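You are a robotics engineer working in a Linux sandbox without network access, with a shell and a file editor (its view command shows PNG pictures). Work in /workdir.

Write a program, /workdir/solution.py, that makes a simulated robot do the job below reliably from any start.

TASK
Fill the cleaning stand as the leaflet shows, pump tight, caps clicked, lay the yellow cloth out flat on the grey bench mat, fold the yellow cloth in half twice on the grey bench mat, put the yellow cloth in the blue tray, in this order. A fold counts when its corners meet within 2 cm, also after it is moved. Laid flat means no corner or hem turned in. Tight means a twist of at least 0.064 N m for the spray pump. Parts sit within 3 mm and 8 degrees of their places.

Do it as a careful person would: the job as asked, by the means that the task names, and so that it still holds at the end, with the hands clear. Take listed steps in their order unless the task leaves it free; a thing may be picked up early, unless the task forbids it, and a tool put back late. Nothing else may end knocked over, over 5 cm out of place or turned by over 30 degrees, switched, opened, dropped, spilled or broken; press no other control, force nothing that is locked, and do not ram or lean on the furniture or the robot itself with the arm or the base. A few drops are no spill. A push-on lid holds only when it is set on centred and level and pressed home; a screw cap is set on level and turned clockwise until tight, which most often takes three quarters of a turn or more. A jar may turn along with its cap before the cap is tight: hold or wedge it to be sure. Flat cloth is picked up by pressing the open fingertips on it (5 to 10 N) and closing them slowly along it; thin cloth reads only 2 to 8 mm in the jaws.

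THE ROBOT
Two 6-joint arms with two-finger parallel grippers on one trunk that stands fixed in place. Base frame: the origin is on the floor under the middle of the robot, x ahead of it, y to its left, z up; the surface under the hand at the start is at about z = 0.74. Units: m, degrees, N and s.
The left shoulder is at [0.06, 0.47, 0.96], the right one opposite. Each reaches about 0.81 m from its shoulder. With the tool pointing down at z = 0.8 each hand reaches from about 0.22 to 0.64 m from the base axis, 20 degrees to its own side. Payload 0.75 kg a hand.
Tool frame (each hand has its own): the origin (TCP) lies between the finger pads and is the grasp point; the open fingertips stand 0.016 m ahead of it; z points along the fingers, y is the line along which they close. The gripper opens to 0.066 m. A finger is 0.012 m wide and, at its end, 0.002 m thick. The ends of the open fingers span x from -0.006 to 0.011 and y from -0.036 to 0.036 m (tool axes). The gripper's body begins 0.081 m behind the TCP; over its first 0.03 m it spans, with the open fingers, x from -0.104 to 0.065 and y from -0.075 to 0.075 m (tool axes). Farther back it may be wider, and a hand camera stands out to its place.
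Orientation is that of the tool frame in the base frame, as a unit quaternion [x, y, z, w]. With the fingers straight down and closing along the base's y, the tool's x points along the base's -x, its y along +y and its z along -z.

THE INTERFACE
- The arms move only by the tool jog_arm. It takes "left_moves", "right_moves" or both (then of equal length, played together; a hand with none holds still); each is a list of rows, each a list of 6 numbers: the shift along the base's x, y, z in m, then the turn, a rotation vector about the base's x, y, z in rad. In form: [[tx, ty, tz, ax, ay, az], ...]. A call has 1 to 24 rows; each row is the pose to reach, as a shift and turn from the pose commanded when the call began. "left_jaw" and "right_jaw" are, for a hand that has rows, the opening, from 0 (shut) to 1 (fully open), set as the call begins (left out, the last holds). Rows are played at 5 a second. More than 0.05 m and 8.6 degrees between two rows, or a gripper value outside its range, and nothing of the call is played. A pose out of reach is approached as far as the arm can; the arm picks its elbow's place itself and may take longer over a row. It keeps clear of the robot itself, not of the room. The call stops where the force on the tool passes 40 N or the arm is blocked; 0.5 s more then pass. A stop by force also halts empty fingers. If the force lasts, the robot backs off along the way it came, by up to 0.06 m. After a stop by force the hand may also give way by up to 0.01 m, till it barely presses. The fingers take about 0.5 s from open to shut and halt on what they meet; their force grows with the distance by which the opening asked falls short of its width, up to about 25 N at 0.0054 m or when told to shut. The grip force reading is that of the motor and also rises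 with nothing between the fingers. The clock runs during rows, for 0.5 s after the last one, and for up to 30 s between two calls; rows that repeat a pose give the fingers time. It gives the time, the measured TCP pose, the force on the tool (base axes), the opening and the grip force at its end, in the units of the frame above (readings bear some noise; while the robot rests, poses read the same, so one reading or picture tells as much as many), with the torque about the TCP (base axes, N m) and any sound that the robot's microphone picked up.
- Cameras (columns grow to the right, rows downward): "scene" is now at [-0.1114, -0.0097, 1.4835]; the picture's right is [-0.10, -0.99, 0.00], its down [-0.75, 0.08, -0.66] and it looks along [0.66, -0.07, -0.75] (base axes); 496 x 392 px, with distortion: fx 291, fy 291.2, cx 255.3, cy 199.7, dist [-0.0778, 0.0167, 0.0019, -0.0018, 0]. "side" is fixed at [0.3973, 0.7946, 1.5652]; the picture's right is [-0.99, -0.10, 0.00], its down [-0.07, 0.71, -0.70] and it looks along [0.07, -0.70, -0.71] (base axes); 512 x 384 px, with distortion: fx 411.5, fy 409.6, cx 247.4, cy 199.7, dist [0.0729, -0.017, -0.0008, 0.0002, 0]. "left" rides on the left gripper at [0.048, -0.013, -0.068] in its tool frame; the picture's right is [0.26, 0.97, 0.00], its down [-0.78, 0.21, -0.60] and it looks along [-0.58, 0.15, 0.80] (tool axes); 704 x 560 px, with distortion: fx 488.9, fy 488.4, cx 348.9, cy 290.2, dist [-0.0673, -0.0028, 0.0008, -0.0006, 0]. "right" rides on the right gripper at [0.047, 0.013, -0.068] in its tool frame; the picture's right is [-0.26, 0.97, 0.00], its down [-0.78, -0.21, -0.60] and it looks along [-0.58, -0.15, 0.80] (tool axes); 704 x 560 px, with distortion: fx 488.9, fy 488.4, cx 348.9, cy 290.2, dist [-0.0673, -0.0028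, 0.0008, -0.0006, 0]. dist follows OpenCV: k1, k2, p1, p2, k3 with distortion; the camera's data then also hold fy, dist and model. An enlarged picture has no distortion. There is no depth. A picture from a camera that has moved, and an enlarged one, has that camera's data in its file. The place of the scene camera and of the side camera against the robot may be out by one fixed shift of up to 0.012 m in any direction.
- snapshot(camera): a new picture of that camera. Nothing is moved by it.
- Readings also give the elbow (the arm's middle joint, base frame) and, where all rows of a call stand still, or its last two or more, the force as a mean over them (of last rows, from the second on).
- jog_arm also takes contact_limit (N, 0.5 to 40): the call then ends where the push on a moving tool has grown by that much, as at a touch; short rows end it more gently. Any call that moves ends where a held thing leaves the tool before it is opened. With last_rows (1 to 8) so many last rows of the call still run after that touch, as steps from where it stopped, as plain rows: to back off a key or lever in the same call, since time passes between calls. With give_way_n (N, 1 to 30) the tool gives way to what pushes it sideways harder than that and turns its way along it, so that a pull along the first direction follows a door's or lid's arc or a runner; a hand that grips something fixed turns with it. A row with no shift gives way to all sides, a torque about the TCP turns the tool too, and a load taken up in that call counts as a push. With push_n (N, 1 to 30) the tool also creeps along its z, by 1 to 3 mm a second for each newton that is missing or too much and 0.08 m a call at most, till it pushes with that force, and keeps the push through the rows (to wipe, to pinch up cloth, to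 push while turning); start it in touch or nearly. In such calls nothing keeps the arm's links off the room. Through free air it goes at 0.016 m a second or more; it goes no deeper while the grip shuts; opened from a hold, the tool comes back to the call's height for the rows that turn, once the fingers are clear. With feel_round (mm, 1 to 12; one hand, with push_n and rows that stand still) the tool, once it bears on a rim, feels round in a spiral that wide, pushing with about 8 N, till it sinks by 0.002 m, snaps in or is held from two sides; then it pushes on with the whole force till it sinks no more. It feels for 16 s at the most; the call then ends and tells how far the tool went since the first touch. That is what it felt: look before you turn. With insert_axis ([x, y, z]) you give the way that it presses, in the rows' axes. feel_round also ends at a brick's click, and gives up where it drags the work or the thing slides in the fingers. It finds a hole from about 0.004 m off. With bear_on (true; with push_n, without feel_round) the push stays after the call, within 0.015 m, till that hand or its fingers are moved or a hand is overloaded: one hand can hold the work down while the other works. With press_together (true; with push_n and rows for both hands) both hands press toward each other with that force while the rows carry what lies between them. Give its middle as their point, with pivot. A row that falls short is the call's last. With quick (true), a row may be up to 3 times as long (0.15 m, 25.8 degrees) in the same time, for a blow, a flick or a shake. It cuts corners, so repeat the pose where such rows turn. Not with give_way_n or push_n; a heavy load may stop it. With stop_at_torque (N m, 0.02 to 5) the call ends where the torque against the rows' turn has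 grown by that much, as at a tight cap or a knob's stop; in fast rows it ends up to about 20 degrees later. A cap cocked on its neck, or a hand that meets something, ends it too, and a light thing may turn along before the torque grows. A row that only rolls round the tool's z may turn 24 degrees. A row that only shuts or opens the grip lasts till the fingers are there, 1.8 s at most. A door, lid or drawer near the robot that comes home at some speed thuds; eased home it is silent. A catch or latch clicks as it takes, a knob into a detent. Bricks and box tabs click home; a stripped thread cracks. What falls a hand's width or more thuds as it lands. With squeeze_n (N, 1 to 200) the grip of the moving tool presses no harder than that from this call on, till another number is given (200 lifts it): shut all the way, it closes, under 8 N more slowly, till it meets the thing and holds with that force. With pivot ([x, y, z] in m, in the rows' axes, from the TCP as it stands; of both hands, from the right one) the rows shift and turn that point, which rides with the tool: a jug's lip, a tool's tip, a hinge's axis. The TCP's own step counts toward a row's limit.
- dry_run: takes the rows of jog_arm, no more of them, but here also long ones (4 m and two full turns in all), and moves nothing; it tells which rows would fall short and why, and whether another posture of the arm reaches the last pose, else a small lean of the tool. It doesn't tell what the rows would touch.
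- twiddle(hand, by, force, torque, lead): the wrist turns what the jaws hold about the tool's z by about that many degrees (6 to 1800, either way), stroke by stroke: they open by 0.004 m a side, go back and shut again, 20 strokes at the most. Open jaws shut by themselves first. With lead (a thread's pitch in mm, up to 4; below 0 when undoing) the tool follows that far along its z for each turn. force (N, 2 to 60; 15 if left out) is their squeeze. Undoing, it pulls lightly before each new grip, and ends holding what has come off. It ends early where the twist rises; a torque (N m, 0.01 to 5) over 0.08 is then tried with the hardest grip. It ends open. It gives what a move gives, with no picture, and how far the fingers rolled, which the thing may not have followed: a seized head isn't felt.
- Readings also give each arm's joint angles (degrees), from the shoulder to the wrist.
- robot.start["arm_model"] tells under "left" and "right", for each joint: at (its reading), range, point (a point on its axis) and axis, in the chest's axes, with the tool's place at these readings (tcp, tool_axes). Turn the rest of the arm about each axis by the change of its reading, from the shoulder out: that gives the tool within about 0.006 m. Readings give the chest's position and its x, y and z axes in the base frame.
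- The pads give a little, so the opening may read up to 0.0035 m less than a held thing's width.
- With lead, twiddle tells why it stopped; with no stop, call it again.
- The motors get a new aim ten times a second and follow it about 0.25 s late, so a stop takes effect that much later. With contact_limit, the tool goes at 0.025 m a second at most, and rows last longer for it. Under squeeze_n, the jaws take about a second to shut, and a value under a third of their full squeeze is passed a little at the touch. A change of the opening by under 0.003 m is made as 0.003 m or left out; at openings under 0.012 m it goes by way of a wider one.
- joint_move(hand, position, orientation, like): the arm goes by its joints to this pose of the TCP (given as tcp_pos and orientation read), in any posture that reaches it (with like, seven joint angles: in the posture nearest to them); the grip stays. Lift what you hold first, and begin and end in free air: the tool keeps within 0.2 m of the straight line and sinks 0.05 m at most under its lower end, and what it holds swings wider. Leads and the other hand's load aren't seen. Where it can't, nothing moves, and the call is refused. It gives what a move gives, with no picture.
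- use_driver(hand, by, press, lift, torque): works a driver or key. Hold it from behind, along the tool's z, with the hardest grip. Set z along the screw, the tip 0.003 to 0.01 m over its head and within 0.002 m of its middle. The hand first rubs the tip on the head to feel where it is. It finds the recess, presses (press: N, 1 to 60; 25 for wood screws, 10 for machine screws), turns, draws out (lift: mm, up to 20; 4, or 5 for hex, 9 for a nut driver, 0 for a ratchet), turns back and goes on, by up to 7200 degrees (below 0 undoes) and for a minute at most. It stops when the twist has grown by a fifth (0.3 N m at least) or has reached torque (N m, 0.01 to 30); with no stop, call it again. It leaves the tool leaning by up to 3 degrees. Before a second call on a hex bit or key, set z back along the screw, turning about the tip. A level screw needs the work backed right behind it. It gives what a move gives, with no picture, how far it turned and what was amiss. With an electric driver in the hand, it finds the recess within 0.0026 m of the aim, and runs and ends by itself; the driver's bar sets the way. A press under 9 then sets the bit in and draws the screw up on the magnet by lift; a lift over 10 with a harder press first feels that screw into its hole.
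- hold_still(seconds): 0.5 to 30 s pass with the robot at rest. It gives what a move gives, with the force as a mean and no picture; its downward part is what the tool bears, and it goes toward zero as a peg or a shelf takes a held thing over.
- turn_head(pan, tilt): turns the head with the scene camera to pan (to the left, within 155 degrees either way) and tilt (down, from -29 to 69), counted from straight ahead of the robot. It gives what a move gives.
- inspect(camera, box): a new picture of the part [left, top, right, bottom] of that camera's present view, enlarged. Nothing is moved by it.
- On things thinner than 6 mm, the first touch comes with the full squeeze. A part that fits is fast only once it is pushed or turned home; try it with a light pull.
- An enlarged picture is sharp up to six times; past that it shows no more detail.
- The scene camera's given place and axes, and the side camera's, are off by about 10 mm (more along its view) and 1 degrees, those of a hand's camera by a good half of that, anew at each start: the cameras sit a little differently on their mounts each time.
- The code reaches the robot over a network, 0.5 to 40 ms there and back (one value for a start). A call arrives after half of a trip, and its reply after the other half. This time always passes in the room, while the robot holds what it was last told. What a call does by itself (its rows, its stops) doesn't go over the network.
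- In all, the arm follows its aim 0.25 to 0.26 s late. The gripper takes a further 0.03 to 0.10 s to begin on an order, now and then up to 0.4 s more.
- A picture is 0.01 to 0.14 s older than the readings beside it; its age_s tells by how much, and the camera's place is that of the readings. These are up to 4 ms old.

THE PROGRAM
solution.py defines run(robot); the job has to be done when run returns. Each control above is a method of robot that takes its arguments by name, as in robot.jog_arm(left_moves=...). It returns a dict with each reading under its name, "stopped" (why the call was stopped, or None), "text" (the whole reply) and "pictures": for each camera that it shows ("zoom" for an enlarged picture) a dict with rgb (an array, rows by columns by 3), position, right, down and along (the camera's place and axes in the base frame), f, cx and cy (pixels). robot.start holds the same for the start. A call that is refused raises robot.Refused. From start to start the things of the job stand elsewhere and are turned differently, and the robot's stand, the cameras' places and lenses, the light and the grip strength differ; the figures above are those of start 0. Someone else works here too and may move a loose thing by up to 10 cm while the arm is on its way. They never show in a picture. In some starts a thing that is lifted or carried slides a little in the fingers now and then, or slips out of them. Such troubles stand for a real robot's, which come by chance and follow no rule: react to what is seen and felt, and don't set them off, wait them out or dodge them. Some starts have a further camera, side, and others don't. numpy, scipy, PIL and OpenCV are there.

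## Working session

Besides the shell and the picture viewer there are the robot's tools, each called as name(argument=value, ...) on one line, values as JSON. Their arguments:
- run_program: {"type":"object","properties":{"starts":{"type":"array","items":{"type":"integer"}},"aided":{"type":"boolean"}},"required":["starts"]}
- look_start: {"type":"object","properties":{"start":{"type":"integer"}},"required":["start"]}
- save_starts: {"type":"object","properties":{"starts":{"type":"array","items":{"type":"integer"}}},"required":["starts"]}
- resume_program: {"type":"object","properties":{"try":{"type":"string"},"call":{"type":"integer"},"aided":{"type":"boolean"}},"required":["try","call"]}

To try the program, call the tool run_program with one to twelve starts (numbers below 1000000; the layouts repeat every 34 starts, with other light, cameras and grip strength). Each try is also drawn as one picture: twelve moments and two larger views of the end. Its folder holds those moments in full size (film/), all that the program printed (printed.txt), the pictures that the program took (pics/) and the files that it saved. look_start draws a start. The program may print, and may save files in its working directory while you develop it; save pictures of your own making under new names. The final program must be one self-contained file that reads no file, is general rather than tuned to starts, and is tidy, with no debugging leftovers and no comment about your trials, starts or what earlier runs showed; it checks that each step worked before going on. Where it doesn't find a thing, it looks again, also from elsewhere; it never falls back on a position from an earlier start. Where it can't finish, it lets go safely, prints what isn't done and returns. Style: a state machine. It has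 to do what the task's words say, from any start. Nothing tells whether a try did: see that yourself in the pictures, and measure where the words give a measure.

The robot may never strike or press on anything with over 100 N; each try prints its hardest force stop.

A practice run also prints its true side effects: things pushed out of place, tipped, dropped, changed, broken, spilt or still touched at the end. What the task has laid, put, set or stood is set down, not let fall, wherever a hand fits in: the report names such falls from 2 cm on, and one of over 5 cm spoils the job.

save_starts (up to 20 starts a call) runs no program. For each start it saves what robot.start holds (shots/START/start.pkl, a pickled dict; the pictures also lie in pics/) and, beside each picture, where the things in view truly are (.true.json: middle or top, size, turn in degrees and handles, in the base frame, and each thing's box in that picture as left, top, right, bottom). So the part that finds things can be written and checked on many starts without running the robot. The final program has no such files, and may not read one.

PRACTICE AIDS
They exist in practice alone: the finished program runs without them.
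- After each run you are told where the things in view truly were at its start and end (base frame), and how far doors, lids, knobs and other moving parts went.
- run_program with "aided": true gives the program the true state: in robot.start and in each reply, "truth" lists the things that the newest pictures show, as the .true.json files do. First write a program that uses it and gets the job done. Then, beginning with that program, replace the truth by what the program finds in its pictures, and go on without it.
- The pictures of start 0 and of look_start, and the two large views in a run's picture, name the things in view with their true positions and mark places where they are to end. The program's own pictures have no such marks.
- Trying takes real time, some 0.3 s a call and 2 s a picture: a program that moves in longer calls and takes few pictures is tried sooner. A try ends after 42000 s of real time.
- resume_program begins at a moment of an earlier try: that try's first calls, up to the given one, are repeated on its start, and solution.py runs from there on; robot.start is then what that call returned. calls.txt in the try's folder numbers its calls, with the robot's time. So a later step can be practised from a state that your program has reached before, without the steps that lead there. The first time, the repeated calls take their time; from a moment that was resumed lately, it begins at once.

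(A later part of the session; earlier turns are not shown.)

```bash
cd /workdir; cat dev/t_plan.py | head -40; cat dev/e_common.py dev/t_sp.py dev/t_f.py; cat parts/p55_things.py | head -128
```

```text
"""plan the whole stand phase on all layouts, from the true places"""
from dv import *
from tab import truth
import time,sys
np.set_printoptions(precision=0,suppress=True,linewidth=200)
def layout(s):
    T=truth(s); b=Bench(None)
    tr=np.array(T['blue tray']['centre']) if 'blue tray' in T else np.array(T['grey bench mat']['top'])-[0.15,0.31,0]; tr[2]=TABLE
    b.things['stand']=Thing(FIXTURES['stand'][0],Pose(tr+[0.097,0.577,0],rot_z(-np.pi/2))); b.things['tray']=Thing(FIXTURES['tray'][0],Pose(tr,np.eye(3)))
    L=T.get('leaflet',dict(centre=tr+[0.28,0.5,0],yaw=-90)); yaw=(L['yaw']+90)*DEG; R=rot_z(yaw)@rot_y(-70*DEG)
    b.things['leaflet']=Thing(LEAFLET,Pose(at_height(L['centre'],0.8725)-0.048*heading(yaw),R))
    B=T['drilled block']; b.things['block']=Thing(FIXTURES['block'][0],Pose(at_height(B['centre'],TABLE),rot_z(B['yaw']*DEG)))
    b.things['post']=Thing(POST,Pose(at_height(2*np.array(B['centre'])-T['dust brush']['centre'],TABLE),np.eye(3)))
    for n,P in PARTS.items():
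        t=T[n]
        if n=='spray pump':
            p=Pose([0,0,TABLE],rot_z(t['yaw']*DEG))*P.rests[0].pose; p=p.shifted((t['centre']-p.world(UP*0.044))*[1,1,0])
        else: p=Pose(at_height(t['centre'],t['foot_top_z'][0]),np.eye(3))
        b.things[n]=Thing(P.shape,p)
    d=CELLS-tr; b.mat=(d[...,0]>-0.187)&(d[...,1]>-0.13)&(d[...,1]<0.755)
    m=np.zeros(b.mat.shape,np.uint8); C=np.array(T['yellow cloth']['corners']+T['yellow cloth']['own_corners'])
    cv2.fillConvexPoly(m,cv2.convexHull(np.rint((C[:,:2]-CELLS[0,0,:2])/CELL)[:,::-1].astype(np.int32)),1)
    b.heap=np.minimum(0.006*m+ndimage.distance_transform_edt(m)*CELL,0.055); return b,tr
if __name__=='__main__':
  for s in (map(int,sys.argv[1:]) if len(sys.argv)>1 else range(34)):
    b,tr=layout(s); F=Fitter(b); out='%2d %.2f '%(s,tr[1]); t0=time.time(); cur=dict(PARKED)
    for name in MOUNTS:
        out+='| '
        for k in range(3):
            try: t,d=F.plan(name)
            except Trouble as e: out+='FAIL '; d=True; break
            out+='%s%d/%d:%d '%(t.hand[0].upper(),round(angle_between(t.pick.tool.R[:,2],-UP)/DEG),round(angle_between(t.place.tool.R[:,2],-UP)/DEG),t.cost)
            try:
                F.planner.route(t.hand,cur[t.hand],t.pick.tool*HOVER,t.grip.opening(t.pick.gap))
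                F.planner.route(t.hand,t.pick.tool.shifted(UP*0.03),t.place.tool.shifted(UP*(0.025+entry_of(name)*d)),t.grip.width,t.grip)
            except Trouble as e: out+='NOROUTE '
            cur=dict(PARKED); cur[t.hand]=t.place.tool*HOVER
            b.things[name].pose=t.place.tool*t.grip.held
            if d: break
        b.things[name].pose=seat_of(name,b.things[MOUNTS[name][0]])
import os
S=int(os.getcwd().split('start')[-1])
def rep(c,h,tag='',goal=None):
    a=c.arms[h]; m=(goal or a.pose).offset_to(a.pose)
    note(tag,'p',a.pose.p*1e3,'err',m[:3]*1e3,m[3:]/DEG,'lag',(a.aim-a.q)/DEG,'F',TAP.last.get(h+'_contact_force'),'T',TAP.last.get(h+'_wrist_torque'),'w',a.width)
def begin(robot):
    c=Cell(robot); b=Bench(c)
    for h in HANDS: c.anchor(h,PARKED[h])
    b.survey(); v=c.calibration.values
    note('cal',v[:6]/DEG,v[6:9]/MM,v[12:18]/DEG,v[18:21]/MM,v[24:27]/MM,v[27:]/DEG)
    pickle.dump(v,open('cal.pkl','wb')); save(b)
    for n,t in b.things.items():
        if n in robot.truth and n in PARTS: note('found',n,(t.point(t.shape.height/2)-robot.truth[n]['centre'])*1e3)
    note('missing',set(PARTS)-set(b.things))
    return c,b
def save(b):
    os.makedirs('state',exist_ok=True)
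    pickle.dump(dict(things={n:(t.pose.p,t.pose.R) for n,t in b.things.items()},mounted=b.mounted,mat=b.mat,heap=b.heap,cal=b.cell.calibration.values),open('state/%04d.pkl'%TAP.n,'wb'))
def shape_of(n): return PARTS[n].shape if n in PARTS else FIXTURES[n][0] if n in FIXTURES else POST if n=='post' else LEAFLET
def restore(b,f):
    d=pickle.load(open(f,'rb')); b.things={n:Thing(shape_of(n),Pose(*v)) for n,v in d['things'].items()}; b.mounted=d['mounted']; b.mat=d['mat']; b.heap=d['heap']
    if b.cell: b.cell.calibration.values[:]=d['cal']
def tru(n):
    t=TAP.truth.get(n); return t and (t['centre'],t['tilt'],t['yaw'],t['foot_top_z'])
import sys,re,glob
for d in sorted(glob.glob('/workdir/runs/%s_*'%sys.argv[1])):
    out=[]
    for l in open(d+'/notes.txt'):
        n=l[1:].split()[0] if l[0]=='[' else ''
        if 'ACTION' in l: out.append(('H' if l.count('array')>1 else 'D')+n)
        elif 'TRUE judge' in l: out.append(l.split('open')[1].split()[0][:4])
        elif 'lay from' in l: out.append('@'+l.split()[-1][:4])
        elif 'Trouble' in l and 'recover' not in l and not out[-1:]==['!'+l.split(':')[1][:22]]: out.append('!'+l.split(':')[1][:22])
        elif 'FOLD' in l: out.append('F')
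    print(d.split('_')[-1],' '.join(out)[:700])
from dv import *
import sys,re,glob
for d in sorted(glob.glob('/workdir/runs/%s_*'%sys.argv[1])):
    R=Run(d.split('/')[-1]); lines=open(d+'/notes.txt').read().split('\n')
    num=lambda l:int(l[1:].split()[0])
    for i,l in enumerate(lines):
        if 'TRUE folded' in l:
            n=num(l); f=max(j for j in range(i) if 'FOLD' in lines[j]); hands=[h for h in HANDS if "'%s'"%h in lines[f]]
            j=min(j for j in range(i,len(lines)) if 'TRUE judge' in lines[j]); far=num([x for x in lines[f:i] if 'far side' in x][0])
            C=lambda n:np.array(R.T[n]['yellow cloth']['own_corners'])
            C0,C1,C2,C3=C(num(lines[f])),C(far),C(n),C(num(lines[j]))
            moved=np.argsort(-length((C2-C0)[:,:2]))[:2]; base=[k for k in range(4) if k not in moved]
            way=unit((C0[base].mean(0)-C0[moved].mean(0))*[1,1,0]); lat=np.cross(UP,way)
            for h in hands:
                lift,rel=(R.tool(far,h)*TIP).p,(R.tool(n,h)*TIP).p
                ms=[moved[np.argmin(length(C2[moved]-rel))]] if len(hands)==2 else moved
                for m in ms:
                    b=base[np.argmin(length(C3[base]-C3[m]))] if len(hands)==2 else base[0]
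                    B=C1[b] if len(hands)==2 else C1[base].mean(0)
                    free=(B-lift)@way; flap=(C3[m]-rel)@way
                    print(d[-7:],len(hands),h[0],'w %.1f'%(R.w[n][h]*1e3),'zlift %.0f free %.0f flap %.0f K %.0f'%((lift[2]-TABLE)*1e3,free*1e3,flap*1e3,(free+flap)*1e3),'base moved %.0f %.0f'%((C2[b]-C1[b])@way*1e3,(C3[b]-C2[b])@way*1e3),'err %.0f lat %.0f'%((C3[m]-C3[b])@way*1e3,(C3[m]-C3[b])@lat*1e3), 'zrel %.0f'%((rel[2]-TABLE)*1e3))
# ---------------------------------------------------------------- the things of the job

class Rest:
    """A way in which a thing may rest on the table, with the spots of colour that it then shows.

    A spot is (x, y, z, radius, colour) in mm, before the thing is turned to one of its yaws; the
    radius brings the spot round to the side that faces the camera. Blanks are spots just beside
    the thing, which lack its first colour.
    """

    def __init__(self, pose, spots, blanks, yaws=(0,)):
        self.pose, self.spots, self.yaws = pose, spots, np.array(yaws) * DEG
        self.blanks = [(x, y, *spots[0][2:]) for x, y in blanks]


def around(reach):
    return [(reach, 0), (-reach, 0), (0, reach), (0, -reach)]


def standing(shape, bands, foot=0):
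    spots = [(0, 0, foot + z, radius, colour) for radius, z, colour in bands]
    return Rest(Pose(UP * foot * MM, np.eye(3)), spots, around(shape.radius / MM + 12))


def in_block(shape, bands):
    return standing(shape, bands, HOLE_FLOOR / MM)


def upside_down(shape, bands):
    return Rest(Pose(UP * shape.height, rot_y(np.pi)), standing(shape, bands).spots, around(shape.radius / MM + 12))


def lying(shape, bands, pitch=0):
    R = rot_y((90 + pitch) * DEG)
    lowest = (shape.profile[:, 1] * R[2, 2] - shape.profile[:, 0] * np.cos(pitch * DEG)).min()
    pose = Pose([-bands[0][1] * MM, 0, -lowest], R)
    spots = [(*(pose.world(UP * z * MM) / MM), 0, colour) for _, z, colour in bands]
    return Rest(pose, spots, around(shape.radius / MM + 12)[2:], range(0, 360, 10))


def head_down(shape, bands):
    return lying(shape, bands, 4)


class Part:
    """A loose part: its shape, its bands of colour as (radius, height, colour), and its rests, the likeliest first.

    Each grip is (height on the part, distance ahead of the TCP) in mm; only the first serves for mounting it.
    """

    def __init__(self, shape, bands, rests, grips, squeeze):
        self.shape, self.bands, self.squeeze = shape, bands, squeeze
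        self.rests = [rest(shape, bands) for rest in rests]
        self.grips = np.array(grips) * MM
        self.skin = shape.skin()


class Grip:
    """A hold on a part, with the fingers leaning off its axis; held is the part's pose in the tool's axes."""

    def __init__(self, name, lean, height, ahead, aside=0.003):
        self.name, self.part, self.height = name, PARTS[name], height
        self.width = 2 * self.part.shape.radius_at(height)
        R = rot_y(np.pi + lean)
        self.held = Pose([aside, 0, ahead] - R[:, 2] * height, R)

    def opening(self, gap):
        return min(self.width + gap, JAW_SPAN)


HOLE_FLOOR = 4 * MM
PARTS = {
    "dust blower": Part(
        Turned([(14.3, 0), (14.8, 1), (14.8, 21.4), (20, 32.4), (22.8, 43.6), (21.8, 55.4), (15.6, 67.4),
                (6.4, 76.5), (5.4, 78.4), (4.7, 86.1), (2.4, 92.2), (1.6, 118)], [(5.4, 78.4)]),
        [(22, 48, "orange"), (14.8, 12, "orange"), (12, 70, "orange"), (4, 86, "dark")],
        (standing, lying), grips=[(46, 7)], squeeze=10),
    "dust brush": Part(
        Turned([(6.7, 0), (6.7, 84.4), (8.3, 99.4), (8, 106.2), (4.2, 110)], [(6.7, 70), (6.7, 84.4)]),
        [(6.7, 40, "red"), (6.7, 60, "red"), (8, 98, "dark")],
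        (in_block, lying), grips=[(60, 6)], squeeze=18),
    "green cap": Part(
        Turned([(12.6, 0), (12.6, 15), (11.8, 16)], [(11.8, 16)], 1.5),
        [(0, 15, "green"), (12.6, 7, "green")],
        (standing, lying, upside_down), grips=[(9.5, 11)], squeeze=20),
    "blue cap": Part(
        Turned([(11, 0), (11, 19.1), (9.5, 21.5)], [(9.5, 21.5)], 1.5),
        [(0, 20, "blue"), (11, 9, "blue")],
        (standing, lying, upside_down), grips=[(12.5, 10)], squeeze=20),
    "spray bottle": Part(
        Turned([(15.8, 0), (16.8, 1), (16.8, 61.2), (16.6, 63.6), (14.4, 68.4), (8.5, 71.8), (8.5, 81.6)],
               [(16.8, 25.4), (16.8, 59.2), (6.2, 81.6)]),
        [(16.8, 34, "navy"), (16.8, 52, "navy"), (13, 69, "white")],
        (standing, lying), grips=[(48, 5)], squeeze=15),
    "spray pump": Part(
        Turned([(1.3, 0), (1.3, 45), (3.6, 48.5), (3.6, 58.5), (11.2, 58.5), (11.2, 70.5), (9, 72), (9, 76),
                (6.6, 76.5), (6.6, 88.5)], spacing=1.5),
        [(11.2, 66, "black"), (11.2, 61, "black"), (6.6, 83, "white")],
        (head_down,), grips=[(64.5, 10), (84, 12.5)], squeeze=20),
    "swab tube": Part(
        Turned([(11.7, 0), (12.2, 0.7), (12.2, 66.8), (10.8, 67.8), (10.8, 75)], [(12.2, 29.2), (12.2, 59)]),
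        [(0, 75, "white"), (12.2, 14, "dim")],
        (standing, lying), grips=[(52, 6)], squeeze=15),
}

# Where each part goes, in the leaflet's order: on what, how high on it, and the height of the rim that it passes.
MOUNTS = {"spray bottle": ("stand", 4, 26.5), "spray pump": ("spray bottle", 20, 81.6),
          "blue cap": ("spray pump", 71, 88.5), "dust brush": ("stand", 4, 26.5), "swab tube": ("stand", 4, 26.5),
          "green cap": ("swab tube", 66.5, 75), "dust blower": ("stand", 4, 26.5)}
HOLES = {"spray bottle": (-62.3, 4.4, 17.5), "dust brush": (-14, 4.4, 7.2),
         "swab tube": (22, 4.4, 12.4), "dust blower": (68.2, 4.4, 15.3)}
UNTURNED = Pose(np.zeros(3), np.eye(3))
FIXTURES = {
    "stand": (Slab((200, 67, 26.5), 5, list(HOLES.values())),
              Rest(UNTURNED, [(x, y, 26, 0, "dark") for x in range(-90, 91, 36) for y in (-20, 0, 25)],
                   [(x, y) for x in (-80, 0, 80) for y in (-70, 45)] + [(x, y) for x in (-114, 114) for y in (-15, 15)],
                   range(-126, -53, 3))),
    "block": (Slab((110, 48, 24), 4),
              Rest(UNTURNED, [(x, y, 22, 0, "wood") for x in (-46, 0, 46) for y in (-16, 16)],
                   [(x, y) for x in (-40, 40) for y in (-50, 50)] + [(-70, 0), (70, 0)], range(-180, 0, 5))),
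    "tray": (Tray((210, 210, 22), 14, spacing=6),
             Rest(UNTURNED, [(x, y, 14, 0, "blue") for x in (-88, 0, 88) for y in (-88, 0, 88)],
                  around(124), range(-45, 45, 5))),
}
POST, POST_PLACE = Turned([(11, 0), (11, 64)]), np.array([30, 0, 0]) * MM
LEAFLET, LEAFLET_LEAN = Slab((282, 420, 4), 0, spacing=12), 20 * DEG
```

```bash
cd /workdir/dev; python3 t_sp.py 013; for d in ../runs/013_*; do echo $d $(grep -o "area [0-9.]*" $d/notes.txt | cut -d' ' -f2 | head -30 | tr '\n' ' '); done
```

```text
start1 0.33 H205 @0.35 0.52 H233 @0.35 1.0 F 0.51 F 0.27 0.29
start10 ! the pump has slipped  0.24 D285 0.47 H302 @0.30 0.78 H327 @0.29 0.76 H351 @0.29 0.79 H376 @0.27 1.0 F 0.49 F 0.27 0.27
start15 0.24 H199 @0.35 ! the right hand finds  0.38 H235 @0.35 1.0 F 0.49 F 0.28 0.28
start16 ! the fingers did not g ! the move was stopped ! the spray pump is not 0.37 H238 @0.29 0.88 H267 @0.33 0.98 F 0.51 F 0.26 0.26
start25 ! the fingers did not g 0.25 H260 @0.32 0.53 H292 @0.24 0.87 H318 @0.23 ! jog_arm was refused 0.28 H348 @0.29 ! jog_arm was refused 0.37 D379 0.31 H396 @0.23 0.41 H424 @0.30 0.48 H452 @0.27 0.44 H477 @0.29 0.43 H502 @0.28 0.45 H529 @0.26 0.56 H558 @0.27 0.55 H586 @0.27 0.55 H614 @0.27 0.54 H642 @0.27 0.54 H670 @0.27 0.54 H698 @0.27 0.54 H726 @0.27 0.55 H755 @0.27 0.53 H783 @0.27 0.53 D812 0.32 D832 0.25 H852 ! there is no room to l 0.27 D879 0.36
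start38 ! the pump has slipped  0.37 H209 @0.36 0.95 H237 @0.36 0.99 F ! the hands would come  0.99 F ! the hands would come  0.98 F 0.54 F 0.29 0.29
start71 ! the pump has slipped  0.32 H220 ! jog_arm was refused ! joint_move was refuse
start8 ! the pump has slipped  ! the fingers did not g ! the pump has slipped  ! the green cap is not  0.35 D278 0.65 H295 @0.31 1.0 F 0.51 F 0.27 0.26
../runs/013_start1 0.348 0.492 0.994 0.487 0.273 0.274
../runs/013_start10 0.233 0.465 0.742 0.731 0.751 0.970 0.482 0.258 0.269
../runs/013_start15 0.230 0.343 0.977 0.474 0.266 0.273
../runs/013_start16 0.397 0.916 0.970 0.491 0.257 0.262
../runs/013_start25 0.240 0.489 0.871 0.286 0.371 0.303 0.423 0.449 0.404 0.397 0.424 0.527 0.528 0.530 0.526 0.527 0.525 0.521 0.524 0.515 0.509 0.314 0.255 0.268 0.340
../runs/013_start38 0.360 0.927 0.971 0.958 0.950 0.513 0.272 0.268
../runs/013_start71 0.326
../runs/013_start8 0.347 0.663 0.980 0.488 0.271 0.284
```

```bash
cd /workdir; python3 - <<'E'
import re
def sub(f,a,b,n=1):
    s=open(f).read(); assert a in s,(f,a); open(f,'w').write(s.replace(a,b) if n==0 else s.replace(a,b,n))
sub('parts/p75_stand.py','self.twists.append(-arm.torque @ arm.pose.R[:, 2])','self.twists.append(-arm.torque @ forward(self.hand, arm.q).R[:, 2])')
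f='parts/p85_cloth.py'
sub(f,'''        self.chance = np.random.default_rng(0)
''','''        self.chance = np.random.default_rng(0)
        self.area_when_hung = 0.0
''')
sub(f,'''    def open_up(self, outline, boldness, stuck):
        """Do the likeliest thing to get the cloth flat; with more boldness, unlikelier things get their turn."""
        place = self.work_place()
''','''    def open_up(self, outline, boldness):
        """Do the likeliest thing to get the cloth flat; with more boldness, unlikelier things get their turn.

        A cloth that is still small after it has hung from two corners, and no larger than before, is stuck in itself.
        """
        stuck, self.area_when_hung = outline.area < min(1.08 * self.area_when_hung, 0.62 * CLOTH_SIDE ** 2), 0.0
        place = self.work_place()
''')
sub(f,'''                self.lay_out(pinches, place, turning_to_square(*corners))
            return self.let_go(-AHEAD * 0.01)
''','''                self.lay_out(pinches, place, turning_to_square(*corners))
                self.area_when_hung = outline.area * (len(self.holding) == 2)
            self.let_go(-AHEAD * 0.01)
            return
''')
sub(f,'''            return self.sweep([self.posed(pinches, {"left": place + station}, turning) for station in stations])
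''','''            self.sweep([self.posed(pinches, {"left": place + station}, turning) for station in stations])
            return
''')
sub(f,'''"""The corners and pairs of corners by which to take the cloth, each with its worth, the best first."""''','''"""The corners and pairs of corners by which to take the cloth, each with its worth."""''')
f='parts/p90_job.py'
sub(f,'''    if fill > 0.94 and sides.min() > 0.277 and sides.max() < 0.32:
        return 0
''','''    square = all(corner_near([outline], point, unit(quad.mean(0) - point), 0.012, 0.5) is not None for point in quad)
    if square and outline.area > 0.93 * CLOTH_SIDE ** 2 and sides.min() > 0.281 and sides.max() < 0.32:
        return 0
''')
sub(f,'''        self.bench.locate("tray", [self.cell.view("scene", self.bench.things["tray"].pose.p, 0.25)]) if False else None
''','')
sub(f,'''        self.surveyed, self.folds_made, self.cloth_done = False, 0, 0
''','''        self.folds_made, self.cloth_done = 0, 0
''')
f='parts/p80_outline.py'
sub(f,'def corner_near(outlines, place, inward, reach):','def corner_near(outlines, place, inward, reach, least_quality=0.15):')
sub(f,'if corner.quality > 0.15 and','if corner.quality > least_quality and')
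sub('parts/p55_things.py','POST, POST_PLACE = Turned([(11, 0), (11, 64)]), np.array([30, 0, 0]) * MM','POST = Turned([(11, 0), (11, 64)])')
E
grep -n "POST_PLACE" parts/* ; cat parts/p60_see.py | sed -n 1,192p
```

```text
# ---------------------------------------------------------------- finding things

HUES = {"blue": (-0.47, 0.36, 0.13), "navy": (-0.25, 0.21, 0.1), "green": (-0.57, -0.42, 0.18),
        "orange": (0.74, -1.05, 0.25), "red": (0.9, -0.25, 0.22), "wood": (0.25, -0.31, 0.1),
        "yellow": (0.16, -1.0, 0.3)}
DARKNESS = {"dark": (-0.35, -0.7), "black": (-0.65, -1.05)}
CELL = 0.004
CELLS = np.stack(np.meshgrid(np.arange(0.14, 0.76, CELL), np.arange(-0.68, 0.68, CELL), [TABLE], indexing="ij"), -1)[:, :, 0]
MID_BENCH = CELLS[35:120:2, 80:260:2].reshape(-1, 3)


def cell_values(grid, points):
    """The values that a map of the bench's cells has under these points."""
    index = np.clip(np.rint((points[..., :2] - CELLS[0, 0, :2]) / CELL).astype(int), 0, np.array(grid.shape) - 1)
    return grid[index[..., 0], index[..., 1]]


def ramp(values, low, high):
    return np.clip((values - low) / (high - low), 0, 1)


def tones(view):
    """Redness, blueness and brightness of each pixel, as logarithms against the grey mat."""
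    if "tones" not in view.cache:
        rgb = cv2.GaussianBlur(view.rgb.astype(np.float32), (0, 0), 0.8)
        pixels = view.project(MID_BENCH)
        seen = view.pick(rgb, pixels[view.shows(pixels)])
        seen = seen[(seen.mean(1) > 70) & (np.ptp(seen, axis=1) < 0.22 * seen.mean(1))]
        mat = np.median(seen, 0) if len(seen) > 20 else np.full(3, 128, np.float32)
        red, green, blue = cv2.split(np.log(rgb / mat + 0.04))
        view.cache["tones"] = np.dstack([red - green, blue - green, np.maximum(np.maximum(red, green), blue)])
    return view.cache["tones"]


def likeness(tone, colour):
    """How well, from 0 to 1, these tones match that colour."""
    redness, blueness, bright = np.moveaxis(tone, -1, 0)
    if colour in HUES:
        red, blue, spread = HUES[colour]
        off = ((redness - red) ** 2 + (blueness - blue) ** 2) / (2 * spread ** 2)
        return np.exp(-off ** 2) * ramp(bright, -1.5, -1.1)
    tint = np.hypot(redness, blueness)
    if colour in DARKNESS:
        return ramp(bright, *DARKNESS[colour]) * ramp(tint, 0.5, 0.3)
    brightness = {"white": ramp(bright, 0.08, 0.3), "grey": ramp(bright, -0.7, -0.4),
                  "dim": ramp(bright, 0, -0.2) * ramp(bright, -1.0, -0.7)}
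    return brightness[colour] * ramp(tint, 0.2, 0.1)


def votes(views, cells, z, radius, colour):
    """For each of the cells, the share of the views that see that colour at that height over it."""
    total, count = np.zeros(cells.shape[:2]), np.full(cells.shape[:2], 0.1 + 0.02 * len(views))
    for view in views:
        points = cells + UP * z * MM
        if radius:
            points = points + unit((view.pose.p - cells) * [1, 1, 0]) * radius * MM
        pixels = view.project(points)
        shown = view.shows(pixels, 2)
        total[shown] += likeness(view.pick(tones(view), pixels[shown]), colour)
        count += shown
    return (total / count).astype(np.float32)


def likely_poses(rest, views, allowed, count):
    """The allowed places where a resting thing's colours show best, as (score, pose); blanks count on open ground only."""
    border = int(max(np.hypot(*spot[:2]) for spot in rest.spots + rest.blanks) * MM / CELL) + 2
    window = tuple(slice(max(0, along.min() - border), along.max() + border) for along in np.nonzero(allowed))
    cells, allowed = CELLS[window], allowed[window]
    maps = {kind: votes(views, cells, *kind) for kind in {spot[2:] for spot in rest.spots}}

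    ground = ndimage.binary_erosion(allowed, iterations=3, border_value=1) | ~ndimage.binary_fill_holes(allowed)

    def mean_of(spots, yaw, weight=1):
        shifts = [rot_z(yaw) @ [x, y, 0] * MM / CELL for x, y, *_ in spots]
        return np.mean([cv2.warpAffine(maps[spot[2:]] * weight, np.float32([[1, 0, -shift[1]], [0, 1, -shift[0]]]),
                                       allowed.shape[::-1]) for spot, shift in zip(spots, shifts)], 0)

    groups = [[spot for spot in rest.spots if spot[4] == colour] for colour in {spot[4] for spot in rest.spots}]
    scores = np.array([np.prod([mean_of(group, yaw) for group in groups], 0) ** (1 / len(groups))
                       - mean_of(rest.blanks, yaw, ground) for yaw in rest.yaws])
    best = cv2.GaussianBlur(scores.max(0), (0, 0), 0.8) * allowed
    peaks = np.argwhere((best == ndimage.maximum_filter(best, 7)) & (best > 0.08))
    peaks = peaks[np.argsort(-best[tuple(peaks.T)])[:count]]
    return [(best[i, j], Pose(cells[i, j], rot_z(rest.yaws[scores[:, i, j].argmax()])) * rest.pose) for i, j in peaks]


def colour_share(name, thing, views, others=()):
    """How well a part's bands of colour show where it is supposed to be; None if they are out of sight."""
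    found = []
    for view in views:
        for radius, z, colour in PARTS[name].bands:
            centre, axis = thing.point(z * MM), thing.pose.R[:, 2]
            point = (centre + unit(np.cross(axis, np.cross(view.pose.p - centre, axis))) * radius * MM)[None]
            if view.shows(view.project(point), 3)[0] and not thing.covered(point, view, others)[0]:
                found.append(likeness(view.pick(tones(view), view.project(point)), colour)[0])
    return np.mean(found) if found else None


def table_freedom(thing, shift):
    """How a thing that rests on the table may be off its supposed pose."""
    axis = thing.pose.R[:, 2]
    shifts = np.diag([shift, shift, 1.0 * MM])
    if is_lying(thing):
        return twists(shifts, [UP * 8 * DEG, np.cross(UP, axis) * 2 * DEG], axis * thing.shape.height * 0.6)
    if isinstance(thing.shape, Slab):
        return twists(shifts, [UP * 3 * DEG])
    return twists(shifts, np.eye(3)[:2] * 0.3 * DEG)


def home_in(thing, views, others=(), reach=6 * MM):
    """Fit a resting thing that is known to about that reach; returns the share of its edges that show."""
    take_best(thing, views, level_search(reach, max(1.0 * MM, reach / 7)), others, reach / 3)
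    if is_lying(thing):
        take_best(thing, views, twists(np.outer(np.arange(-18, 19) * MM, thing.pose.R[:, 2] * [1, 1, 0])), others)
    if isinstance(thing.shape, Slab) or is_lying(thing):
        step = min(1.5 * DEG, 1.2 * MM / thing.shape.radius)
        take_best(thing, views, grid_of(yaw_search(thing, 7 * step, step), level_search(2 * MM, 1 * MM)), others)
    return fit_edges(thing, views, table_freedom(thing, 3 * MM), others)


def is_lying(thing):
    return abs(thing.pose.R[2, 2]) < 0.7


def yaw_search(thing, reach, step):
    return twists(turns=np.outer(np.arange(-reach, reach + step / 2, step), UP),
                  about=thing.pose.R[:, 2] * thing.shape.height * 0.7)


def best_heading(thing, pivot, views, others):
    """The lying thing, turned about the pivot and shifted a little to where its edges show best."""
    def trial(yaw):
        choice = Thing(thing.shape, Pose(pivot, rot_z(yaw)) * thing.pose.shifted(-pivot))
        tries = grid_of(yaw_search(choice, 8 * DEG, 4 * DEG), level_search(10 * MM, 2.5 * MM))
        return take_best(choice, views, tries, others, 2 * MM), choice

    choices = [choice for _, choice in sorted(map(trial, np.arange(0, 360, 20) * DEG), key=lambda pair: -pair[0])[:4]]
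    return max(choices, key=lambda choice: home_in(choice, views, others, 3 * MM))


def sharpest(views, point, count):
    """The views that show the point, the sharpest first."""
    showing = [view for view in views if view.shows(view.project(point[None]), 10)[0]]
    return sorted(showing, key=lambda view: view.pixel_size(point))[:count]


def search(shape, rest, views, allowed, others=(), count=3):
    """The best match for a resting thing on the allowed cells, as (colour score, share of edges, thing)."""
    found = []
    for score, pose in likely_poses(rest, views, allowed, count):
        if not found or score > 0.5 * found[0][0]:
            thing = Thing(shape, pose)
            near = sharpest(views, thing.point(shape.height / 2), 5)
            if is_lying(thing):
                thing = best_heading(thing, (pose * rest.pose.inverse()).p, near[:4], others)
            found.append((score, home_in(thing, near, others, 14 * MM if isinstance(shape, Slab) else 6 * MM), thing))
    return max(found, key=lambda match: match[0] * match[1], default=(0, 0, None))


def find_mat(views):
    """The cells of the grey mat, with what stands on it."""
    grey = (votes(views, CELLS, 0, 0, "grey") > 0.5).astype(np.uint8)
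    _, labels, stats, _ = cv2.connectedComponentsWithStats(cv2.morphologyEx(grey, cv2.MORPH_OPEN, np.ones((5, 5))))
    if len(stats) < 2:
        raise Trouble("the grey mat is not in sight")
    cells = np.argwhere(labels == 1 + stats[1:, cv2.CC_STAT_AREA].argmax())
    near = cells[cells[:, 0] < cells[:, 0].min() + 0.25 / CELL]
    mat = np.zeros(grey.shape, bool)
    mat[int(np.percentile(near[:, 0], 0.6)):, near[:, 1].min():int(np.percentile(near[:, 1], 99.8)) + 1] = True
    return mat


def find_leaflet(landmarks, stand, mat, view):
    """The leaflet behind the stand: on the plane of most landmarks there, where the view shows print."""
    points = landmarks[(landmarks[:, 2] > TABLE + 0.03) & (length((landmarks - stand)[:, :2]) < 0.4)] - stand

    def support(plane):
        return np.sum(np.abs(points @ heading(plane[0]) - points[:, 2] * np.tan(LEAFLET_LEAN) - plane[1]) < 0.003)

    yaw, depth = max(itertools.product(np.arange(-30, 31) * DEG, np.arange(0.03, 0.26, 0.003)), key=support)
    R = rot_z(yaw) @ rot_y(LEAFLET_LEAN - np.pi / 2)
    middle = stand + heading(yaw) * depth + R @ (LEAFLET.size * [0.5, 0, -1])
    sides = np.arange(-0.5, 0.35, 0.003)
    sheet = middle + sides[:, None, None] * R[:, 1] + np.arange(-0.1, 0.08, 0.003)[:, None] * R[:, 0]
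    busy = np.tanh(sample(length(np.concatenate(gradients(view, 1.0), 2)), view.project(sheet)) / 3).mean(1)
    busy[sheet[:, 0, 1] > CELLS[mat][:, 1].max() + 0.02] = 0
    side = sides[ndimage.uniform_filter1d(busy, int(LEAFLET.size[1] / 0.003), mode="constant").argmax()]
    leaflet = Thing(LEAFLET, Pose(middle + side * R[:, 1], R))
    take_best(leaflet, [view], twists(np.outer(np.arange(-0.04, 0.02, 0.002), R[:, 1])))
    return leaflet
```

```bash
cd /workdir; python3 - <<'E'
def sub(f,a,b,n=1):
    s=open(f).read(); assert a in s,(f,a); open(f,'w').write(s.replace(a,b) if n==0 else s.replace(a,b,n))
sub('parts/p65_bench.py','''    def forget(self, name):''','''    def find_again(self, name):
        """Search for a thing round its last place; where it is hidden, it counts as unmoved."""
        known = self.things[name]
        if not self.locate(name, [self.cell.view("scene", known.pose.p, 0.25)]):
            self.things[name] = known

    def forget(self, name):''')
sub('parts/p90_job.py','''        self.folder.stow(self.outline)
''','''        self.bench.find_again("tray")
        self.folder.stow(self.outline)
''')
E
cat > dev/t_cplan.py <<'E'
"""cloth planning on all layouts from true corners"""
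from t_plan import *
np.set_printoptions(precision=2,suppress=True,linewidth=200)
sol.note=lambda *a:None
class C:
    def __init__(s,p,e1,e2): s.place=at_height(p,0.743); s.edges=np.array([unit(at_height(e1,0)),unit(at_height(e2,0))]); s.inward=unit(s.edges.sum(0)); s.quality=1
class O:
    def __init__(s,q): s.q=q
    def quad(s): return s.q
class Stop(Exception): pass
class FakeCell:
    class calibration:
        offsets=staticmethod(lambda h:np.zeros(6))
def tilt(P): return '%d'%round(angle_between(P.R[:,2],-UP)/DEG)
def stop(*a): raise Stop
for s in (map(int,sys.argv[1:]) if len(sys.argv)>1 else range(34)):
    b,tr=layout(s); T=truth(s); t0=time.time(); b.cell=FakeCell
    for n in MOUNTS: b.things[n].pose=seat_of(n,b.things[MOUNTS[n][0]])
    F=Folder(b); pl=F.work_place(); out='%2d t %.2f %.2f pl %.3f %+.3f '%(s,*tr[:2],pl[0],pl[1]-tr[1])
    c=np.array(T['yellow cloth']['own_corners']); a=unit(at_height(c[2]-c[3],0)); n=np.cross(UP,a)
    c3,c2=C(c[3],a,n),C(c[2],n,-a)
    try: p,w=F.plan_hang(pl,c3,c2); out+='| hang '+' '.join('%d/%s'%(x.cost,tilt(x.tool)) for x in p.values())
    except Trouble as e: out+='| nohang '+str(e)[4:16]
    for st in (0,1):
        try: p,w=F.plan_drag(pl,c3,st); out+='| d%d '%st+' '.join('%s%d'%(h[0],x.cost) for h,x in p.items())
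        except Trouble as e: out+='| nodrag '+str(e)
    X,Y=AHEAD,LEFT; q=np.array([pl+Y*0.15,pl-Y*0.15,pl-Y*0.15+X*0.3,pl+Y*0.15+X*0.3])
    try:
        p,w=F.plan_hang(pl,C(q[0],-Y,X),C(q[1],X,Y)); out+='| again '+' '.join('%d'%x.cost for x in p.values())
        w=F.plan_lay(p,pl,0.135,0); out+=' lay %.2f '%((w[0]['left']*TIP).p[0]-pl[0])+','.join(tilt(x['left']) for x in w)
        for half in (0.117,0.152): F.level_with(p,pl,half,0,0.15,HANGING+0.055)
        for st in [(0.15, 0.08, 0.42), (0.22, -0.05, 0.4), (0.16, 0, 0.27), (0.035, 0.125, 0.014)]: F.posed({'left':p['left']},{'left':pl+st})
    except Trouble as e: out+='| noagain '+str(e)
    p=F.plan_fold(q,{'left':(0,BESIDE),'right':(1,BESIDE)},1); out+='| f1 '+' '.join('%.0f/%s'%(x.cost,x.tool and tilt(x.tool)) for x in p.values())
    try:
        for dx,z in ((0.03,FOLD_LIFT),(0.05,0.11),(0.11,0.08),(0.17,0.017)): F.posed(p,{h:x.spot+X*dx+UP*z for h,x in p.items()},upright=False)
    except Trouble as e: out+=' !'+str(e)
    q=np.array([pl+Y*0.15+X*0.035,pl-Y*0.15+X*0.035,pl-Y*0.15+X*0.185,pl+Y*0.15+X*0.185])
    out+='| f2 '+' '.join('%.0f'%F.plan_fold(np.roll(q,-f,0),{h:(e,STRIP_HOLD)},2)[h].cost for f,e in ((3,0),(1,1)) for h in HANDS)
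    q=np.array([pl+Y*0.035+X*0.035+Y*0.08,pl-Y*0.035+X*0.035,pl-Y*0.035+X*0.185,pl+Y*0.115+X*0.185]); F.peek=stop
    try: F.stow(O(q))
    except Stop: out+='| stow ok'
    except Trouble as e: out+='| nostow '+str(e)
    print(out,'%.1fs'%(time.time()-t0),flush=True)
E
cd dev; python3 t_cplan.py 2>&1 | tail -40
```

```text
 0 t 0.49 -0.33 pl 0.326 +0.290 | nohang corners are | d0 r4| nodrag the left hand cannot hold the cloth where it has to| noagain the hands would come too near each other| f1 2/4 3/4| f2 19 inf inf 3| stow ok 0.5s
 1 t 0.45 -0.28 pl 0.278 +0.290 | nohang corners are | d0 r6| d1 l2| noagain the hands would come too near each other| f1 2/4 2/4| f2 3 inf inf 3| stow ok 0.5s
 2 t 0.45 -0.43 pl 0.278 +0.280 | nohang corners are | d0 r4| d1 r11| again 4 7 lay 0.34 60,56,48,36,0,0| noagain the left hand cannot hold the cloth where it has to| f1 10/4 3/4| f2 inf 35 inf 17| stow ok 0.7s
 3 t 0.45 -0.38 pl 0.278 +0.290 | nohang corners are | d0 r4| d1 r10| noagain the hands would come too near each other| f1 2/4 3/4| f2 23 58 inf 3| stow ok 0.5s
 4 t 0.45 -0.38 pl 0.278 +0.290 | hang 55/28 11/4| d0 r4| d1 r10| noagain the hands would come too near each other| f1 2/4 3/4| f2 23 58 inf 3| stow ok 0.6s
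 5 t 0.45 -0.33 pl 0.278 +0.320 | nohang corners are | d0 r17| d1 r12| noagain the hands would come too near each other| f1 2/4 2/4| f2 3 inf inf 3| stow ok 0.5s
 6 t 0.40 -0.33 pl 0.263 +0.280 | nohang corners are | d0 r5| nodrag the left hand cannot hold the cloth where it has to| noagain the hands would come too near each other| f1 2/4 2/4| f2 11 77 inf 18| stow ok 0.5s
 7 t 0.45 -0.43 pl 0.278 +0.290 | nohang corners are | d0 r5| d1 r11| noagain the hands would come too near each other| f1 10/4 3/4| f2 40 24 inf 2| stow ok 0.5s
 8 t 0.40 -0.43 pl 0.263 +0.310 | nohang corners are | d0 r5| d1 r10| noagain the hands would come too near each other| f1 2/4 3/4| f2 31 30 inf 3| stow ok 0.5s
 9 t 0.45 -0.38 pl 0.278 +0.290 | nohang hands would | d0 r5| d1 r10| noagain the hands would come too near each other| f1 2/4 3/4| f2 23 58 inf 3| stow ok 0.5s
10 t 0.45 -0.48 pl 0.268 +0.290 | nohang corners are | d0 r5| d1 r10| again 3 8 lay 0.36 72,68,60,40,8,0| noagain the left hand cannot hold the cloth where it has to| f1 17/4 3/4| f2 inf 3 inf 2| stow ok 0.7s
11 t 0.45 -0.48 pl 0.278 +0.290 | nohang corners are | d0 r3| d1 r10| again 3 8 lay 0.35 72,68,60,44,8,0| noagain the left hand cannot hold the cloth where it has to| f1 18/4 3/4| f2 inf 4 inf 2| stow ok 0.7s
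12 t 0.45 -0.28 pl 0.278 +0.290 | nohang corners are | d0 r4| d1 r10| noagain the hands would come too near each other| f1 2/4 2/4| f2 3 inf inf 3| stow ok 0.5s
13 t 0.45 -0.38 pl 0.278 +0.290 | nohang corners are | d0 r2| d1 r8| noagain the hands would come too near each other| f1 2/4 3/4| f2 23 58 inf 3| stow ok 0.5s
14 t 0.45 -0.38 pl 0.278 +0.290 | nohang corners are | d0 r7| d1 r10| noagain the hands would come too near each other| f1 2/4 3/4| f2 23 58 inf 3| stow ok 0.5s
15 t 0.45 -0.38 pl 0.278 +0.290 | nohang hands would | d0 r5| d1 r9| noagain the hands would come too near each other| f1 2/4 3/4| f2 23 58 inf 3| stow ok 0.5s
16 t 0.49 -0.38 pl 0.326 +0.290 | nohang hands would | d0 r4| d1 r10| noagain the hands would come too near each other| f1 6/4 3/4| f2 35 69 inf 2| stow ok 0.5s
17 t 0.45 -0.38 pl 0.278 +0.290 | nohang hands would | d0 r4| d1 r9| noagain the hands would come too near each other| f1 2/4 3/4| f2 23 58 inf 3| stow ok 0.5s
18 t 0.40 -0.43 pl 0.263 +0.280 | nohang corners are | d0 r4| d1 r11| noagain the hands would come too near each other| f1 10/4 3/4| f2 43 15 inf 17| stow ok 0.5s
19 t 0.45 -0.38 pl 0.278 +0.290 | nohang corners are | d0 r5| d1 r9| noagain the hands would come too near each other| f1 2/4 3/4| f2 23 58 inf 3| stow ok 0.5s
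20 t 0.45 -0.38 pl 0.278 +0.290 | nohang corners are | d0 r5| d1 r10| noagain the hands would come too near each other| f1 2/4 3/4| f2 23 71 inf 3| stow ok 0.5s
21 t 0.45 -0.28 pl 0.278 +0.290 | nohang corners are | d0 r5| d1 l3| noagain the hands would come too near each other| f1 2/4 2/4| f2 3 inf inf 3| stow ok 0.5s
22 t 0.45 -0.48 pl 0.278 +0.290 | nohang corners are | d0 r4| d1 r11| again 3 8 lay 0.34 68,64,56,44,8,0| noagain the left hand cannot hold the cloth where it has to| f1 18/4 3/4| f2 inf 4 inf 2| stow ok 0.7s
23 t 0.45 -0.28 pl 0.278 +0.290 | nohang corners are | d0 r5| d1 l1| noagain the hands would come too near each other| f1 2/4 2/4| f2 3 inf inf 3| stow ok 0.5s
24 t 0.49 -0.33 pl 0.326 +0.290 | hang 33/28 82/40| d0 l44| nodrag the left hand cannot hold the cloth where it has to| noagain the hands would come too near each other| f1 2/4 2/4| f2 19 inf inf 3| stow ok 0.6s
25 t 0.45 -0.53 pl 0.278 +0.290 | hang 73/40 13/4| d0 r4| d1 r11| again 16 10 lay 0.31 78,72,64,52,20,12| noagain the left hand cannot hold the cloth where it has to| f1 34/13 4/4| f2 inf 3 inf 2| stow ok 1.0s
26 t 0.45 -0.38 pl 0.278 +0.290 | hang 67/28 11/4| d0 r4| d1 r10| noagain the hands would come too near each other| f1 2/4 3/4| f2 23 58 inf 3| stow ok 0.6s
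27 t 0.45 -0.33 pl 0.278 +0.290 | nohang hands would | d0 r5| d1 r10| noagain the hands would come too near each other| f1 2/4 2/4| f2 11 89 inf 3| stow ok 0.5s
28 t 0.45 -0.38 pl 0.268 +0.290 | hang 53/36 58/24| d0 r4| d1 r10| noagain the hands would come too near each other| f1 2/4 3/4| f2 23 56 inf 3| stow ok 0.6s
29 t 0.44 -0.48 pl 0.278 +0.290 | nohang corners are | d0 r5| d1 r12| again 3 8 lay 0.34 68,64,56,44,8,0| noagain the left hand cannot hold the cloth where it has to| f1 18/4 3/4| f2 inf 4 inf 2| stow ok 0.7s
30 t 0.49 -0.38 pl 0.326 +0.290 | nohang corners are | d0 r5| d1 r11| noagain the hands would come too near each other| f1 6/4 3/4| f2 35 69 inf 2| stow ok 0.5s
31 t 0.44 -0.38 pl 0.278 +0.290 | nohang corners are | d0 r4| d1 r10| noagain the hands would come too near each other| f1 2/4 3/4| f2 23 59 inf 3| stow ok 0.5s
32 t 0.49 -0.38 pl 0.326 +0.290 | hang 42/32 59/28| d0 r5| d1 r10| noagain the hands would come too near each other| f1 6/4 3/4| f2 35 69 inf 2| stow ok 0.6s
33 t 0.45 -0.28 pl 0.278 +0.290 | nohang corners are | d0 r9| d1 l2| noagain the hands would come too near each other| f1 2/4 2/4| f2 3 inf inf 3| stow ok 0.5s
```

```bash
cd /workdir/dev; cat > t_x.py <<'E'
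from t_plan import *
import traceback
exec(open('t_cplan.py').read().split('for s in')[0].split('from t_plan import *')[1])
for s in map(int,sys.argv[1:]):
    b,tr=layout(s); T=truth(s); b.cell=FakeCell
    for n in MOUNTS: b.things[n].pose=seat_of(n,b.things[MOUNTS[n][0]])
    F=Folder(b); pl=F.work_place()
    X,Y=AHEAD,LEFT; q=np.array([pl+Y*0.15,pl-Y*0.15,pl-Y*0.15+X*0.3,pl+Y*0.15+X*0.3])
    old=F.arms_gap
    def gap(poses,w):
        g=old(poses,w); print('gap %.3f'%g,[((P*TIP).p-pl,tilt(P),round(bearing(-P.R[:,0])/DEG),(inverse(h,P)/DEG).round()) for h,P in poses.items()]); return g
    F.arms_gap=gap
    try: p,w=F.plan_hang(pl,C(q[0],-Y,X),C(q[1],X,Y))
    except Trouble as e: print(e)
E
python3 t_x.py 3 2 | cut -c1-260; sed -n '/class Spreader/,/class Folder/p' ../parts_013/p85_cloth.py | sed -n '/def plan_hang/,$p' | head -90
```

```text
gap 0.045 [(array([0.01, 0.13, 0.  ]), '4', -90, array([-63.,  54.,  74.,   5.,  50.,  24.])), (array([ 0.01, -0.13,  0.  ]), '4', 90, array([ 49.,  34., 114.,  -6.,  29., -36.]))]
gap 0.145 [(array([0.01, 0.18, 0.09]), '4', -90, array([-61.,  36.,  86.,   4.,  56.,  27.])), (array([ 0.01, -0.18,  0.09]), '4', 90, array([ 43.,  14., 120.,  -4.,  43., -44.]))]
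gap 0.045 [(array([0.01, 0.13, 0.12]), '0', -90, array([-62.,  43.,  68.,   0.,  69.,  28.])), (array([ 0.01, -0.13,  0.12]), '0', 90, array([ 47.,  18., 108.,   0.,  54., -43.]))]
gap 0.031 [(array([0.05, 0.13, 0.2 ]), '0', -90, array([-58.,  45.,  49.,   0.,  86.,  32.])), (array([ 0.05, -0.13,  0.2 ]), '0', 90, array([ 43.,  17.,  92.,   0.,  71., -47.]))]
the hands would come too near each other
gap 0.045 [(array([0.01, 0.13, 0.  ]), '4', -90, array([-66.,  63.,  55.,   4.,  60.,  22.])), (array([ 0.01, -0.13,  0.  ]), '4', 90, array([ 41.,  30., 124.,  -7.,  24., -43.]))]
gap 0.145 [(array([0.01, 0.18, 0.09]), '4', -90, array([-65.,  45.,  70.,   4.,  63.,  24.])), (array([ 0.01, -0.18,  0.09]), '4', 90, array([ 33.,   8., 128.,  -3.,  41., -54.]))]
gap 0.045 [(array([0.01, 0.13, 0.12]), '0', -90, array([-65.,  55.,  47.,   0.,  78.,  25.])), (array([ 0.01, -0.13,  0.12]), '0', 90, array([ 39.,  11., 116.,   0.,  52., -51.]))]
gap 0.039 [(array([0.05, 0.13, 0.2 ]), '4', -90, array([-61.,  56.,  29.,   0.,  91.,  29.])), (array([ 0.05, -0.13,  0.2 ]), '0', 90, array([ 36.,  10., 100.,   0.,  69., -54.]))]
gap 0.052 [(array([0.1 , 0.12, 0.27]), '20', -92, array([-58.,  49.,  31.,   0.,  80.,  32.])), (array([ 0.1 , -0.12,  0.27]), '0', 90, array([ 32.,  15.,  80.,   0.,  84., -58.]))]
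gap 0.059 [(array([0.15, 0.11, 0.32]), '32', -95, array([-55.,  49.,  25.,   0.,  74.,  35.])), (array([ 0.15, -0.11,  0.32]), '0', 90, array([ 30.,  24.,  58.,   0.,  97., -60.]))]
gap 0.146 [(array([0.34, 0.13, 0.3 ]), '60', -108, array([-42.,  58.,  28.,   0.,  34.,  48.])), (array([ 0.34, -0.13,  0.3 ]), '20', 91, array([ 19.,  47.,  29.,  -0.,  84., -71.]))]
gap 0.138 [(array([0.34, 0.13, 0.27]), '56', -105, array([-42.,  61.,  25.,   0.,  38.,  48.])), (array([ 0.34, -0.13,  0.27]), '16', 91, array([ 19.,  51.,  28.,  -0.,  86., -71.]))]
gap 0.124 [(array([0.31, 0.13, 0.26]), '48', -101, array([-43.,  60.,  24.,   0.,  48.,  47.])), (array([ 0.31, -0.13,  0.26]), '8', 90, array([ 20.,  51.,  27.,  -0.,  93., -70.]))]
gap 0.099 [(array([0.26, 0.13, 0.22]), '36', -96, array([-46.,  59.,  27.,   0.,  58.,  44.])), (array([ 0.26, -0.13,  0.22]), '0', 90, array([ 22.,  45.,  45.,   0.,  91., -68.]))]
gap 0.037 [(array([0.09, 0.13, 0.06]), '0', -90, array([-58.,  71.,  27.,   0.,  82.,  32.])), (array([ 0.09, -0.13,  0.06]), '0', 90, array([ 31.,  30., 104.,   0.,  46., -59.]))]
gap 0.037 [(array([0.04, 0.13, 0.01]), '0', -90, array([-63.,  66.,  47.,   0.,  67.,  27.])), (array([ 0.04, -0.13,  0.01]), '0', 90, array([ 37.,  31., 117.,   0.,  33., -53.]))]
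```

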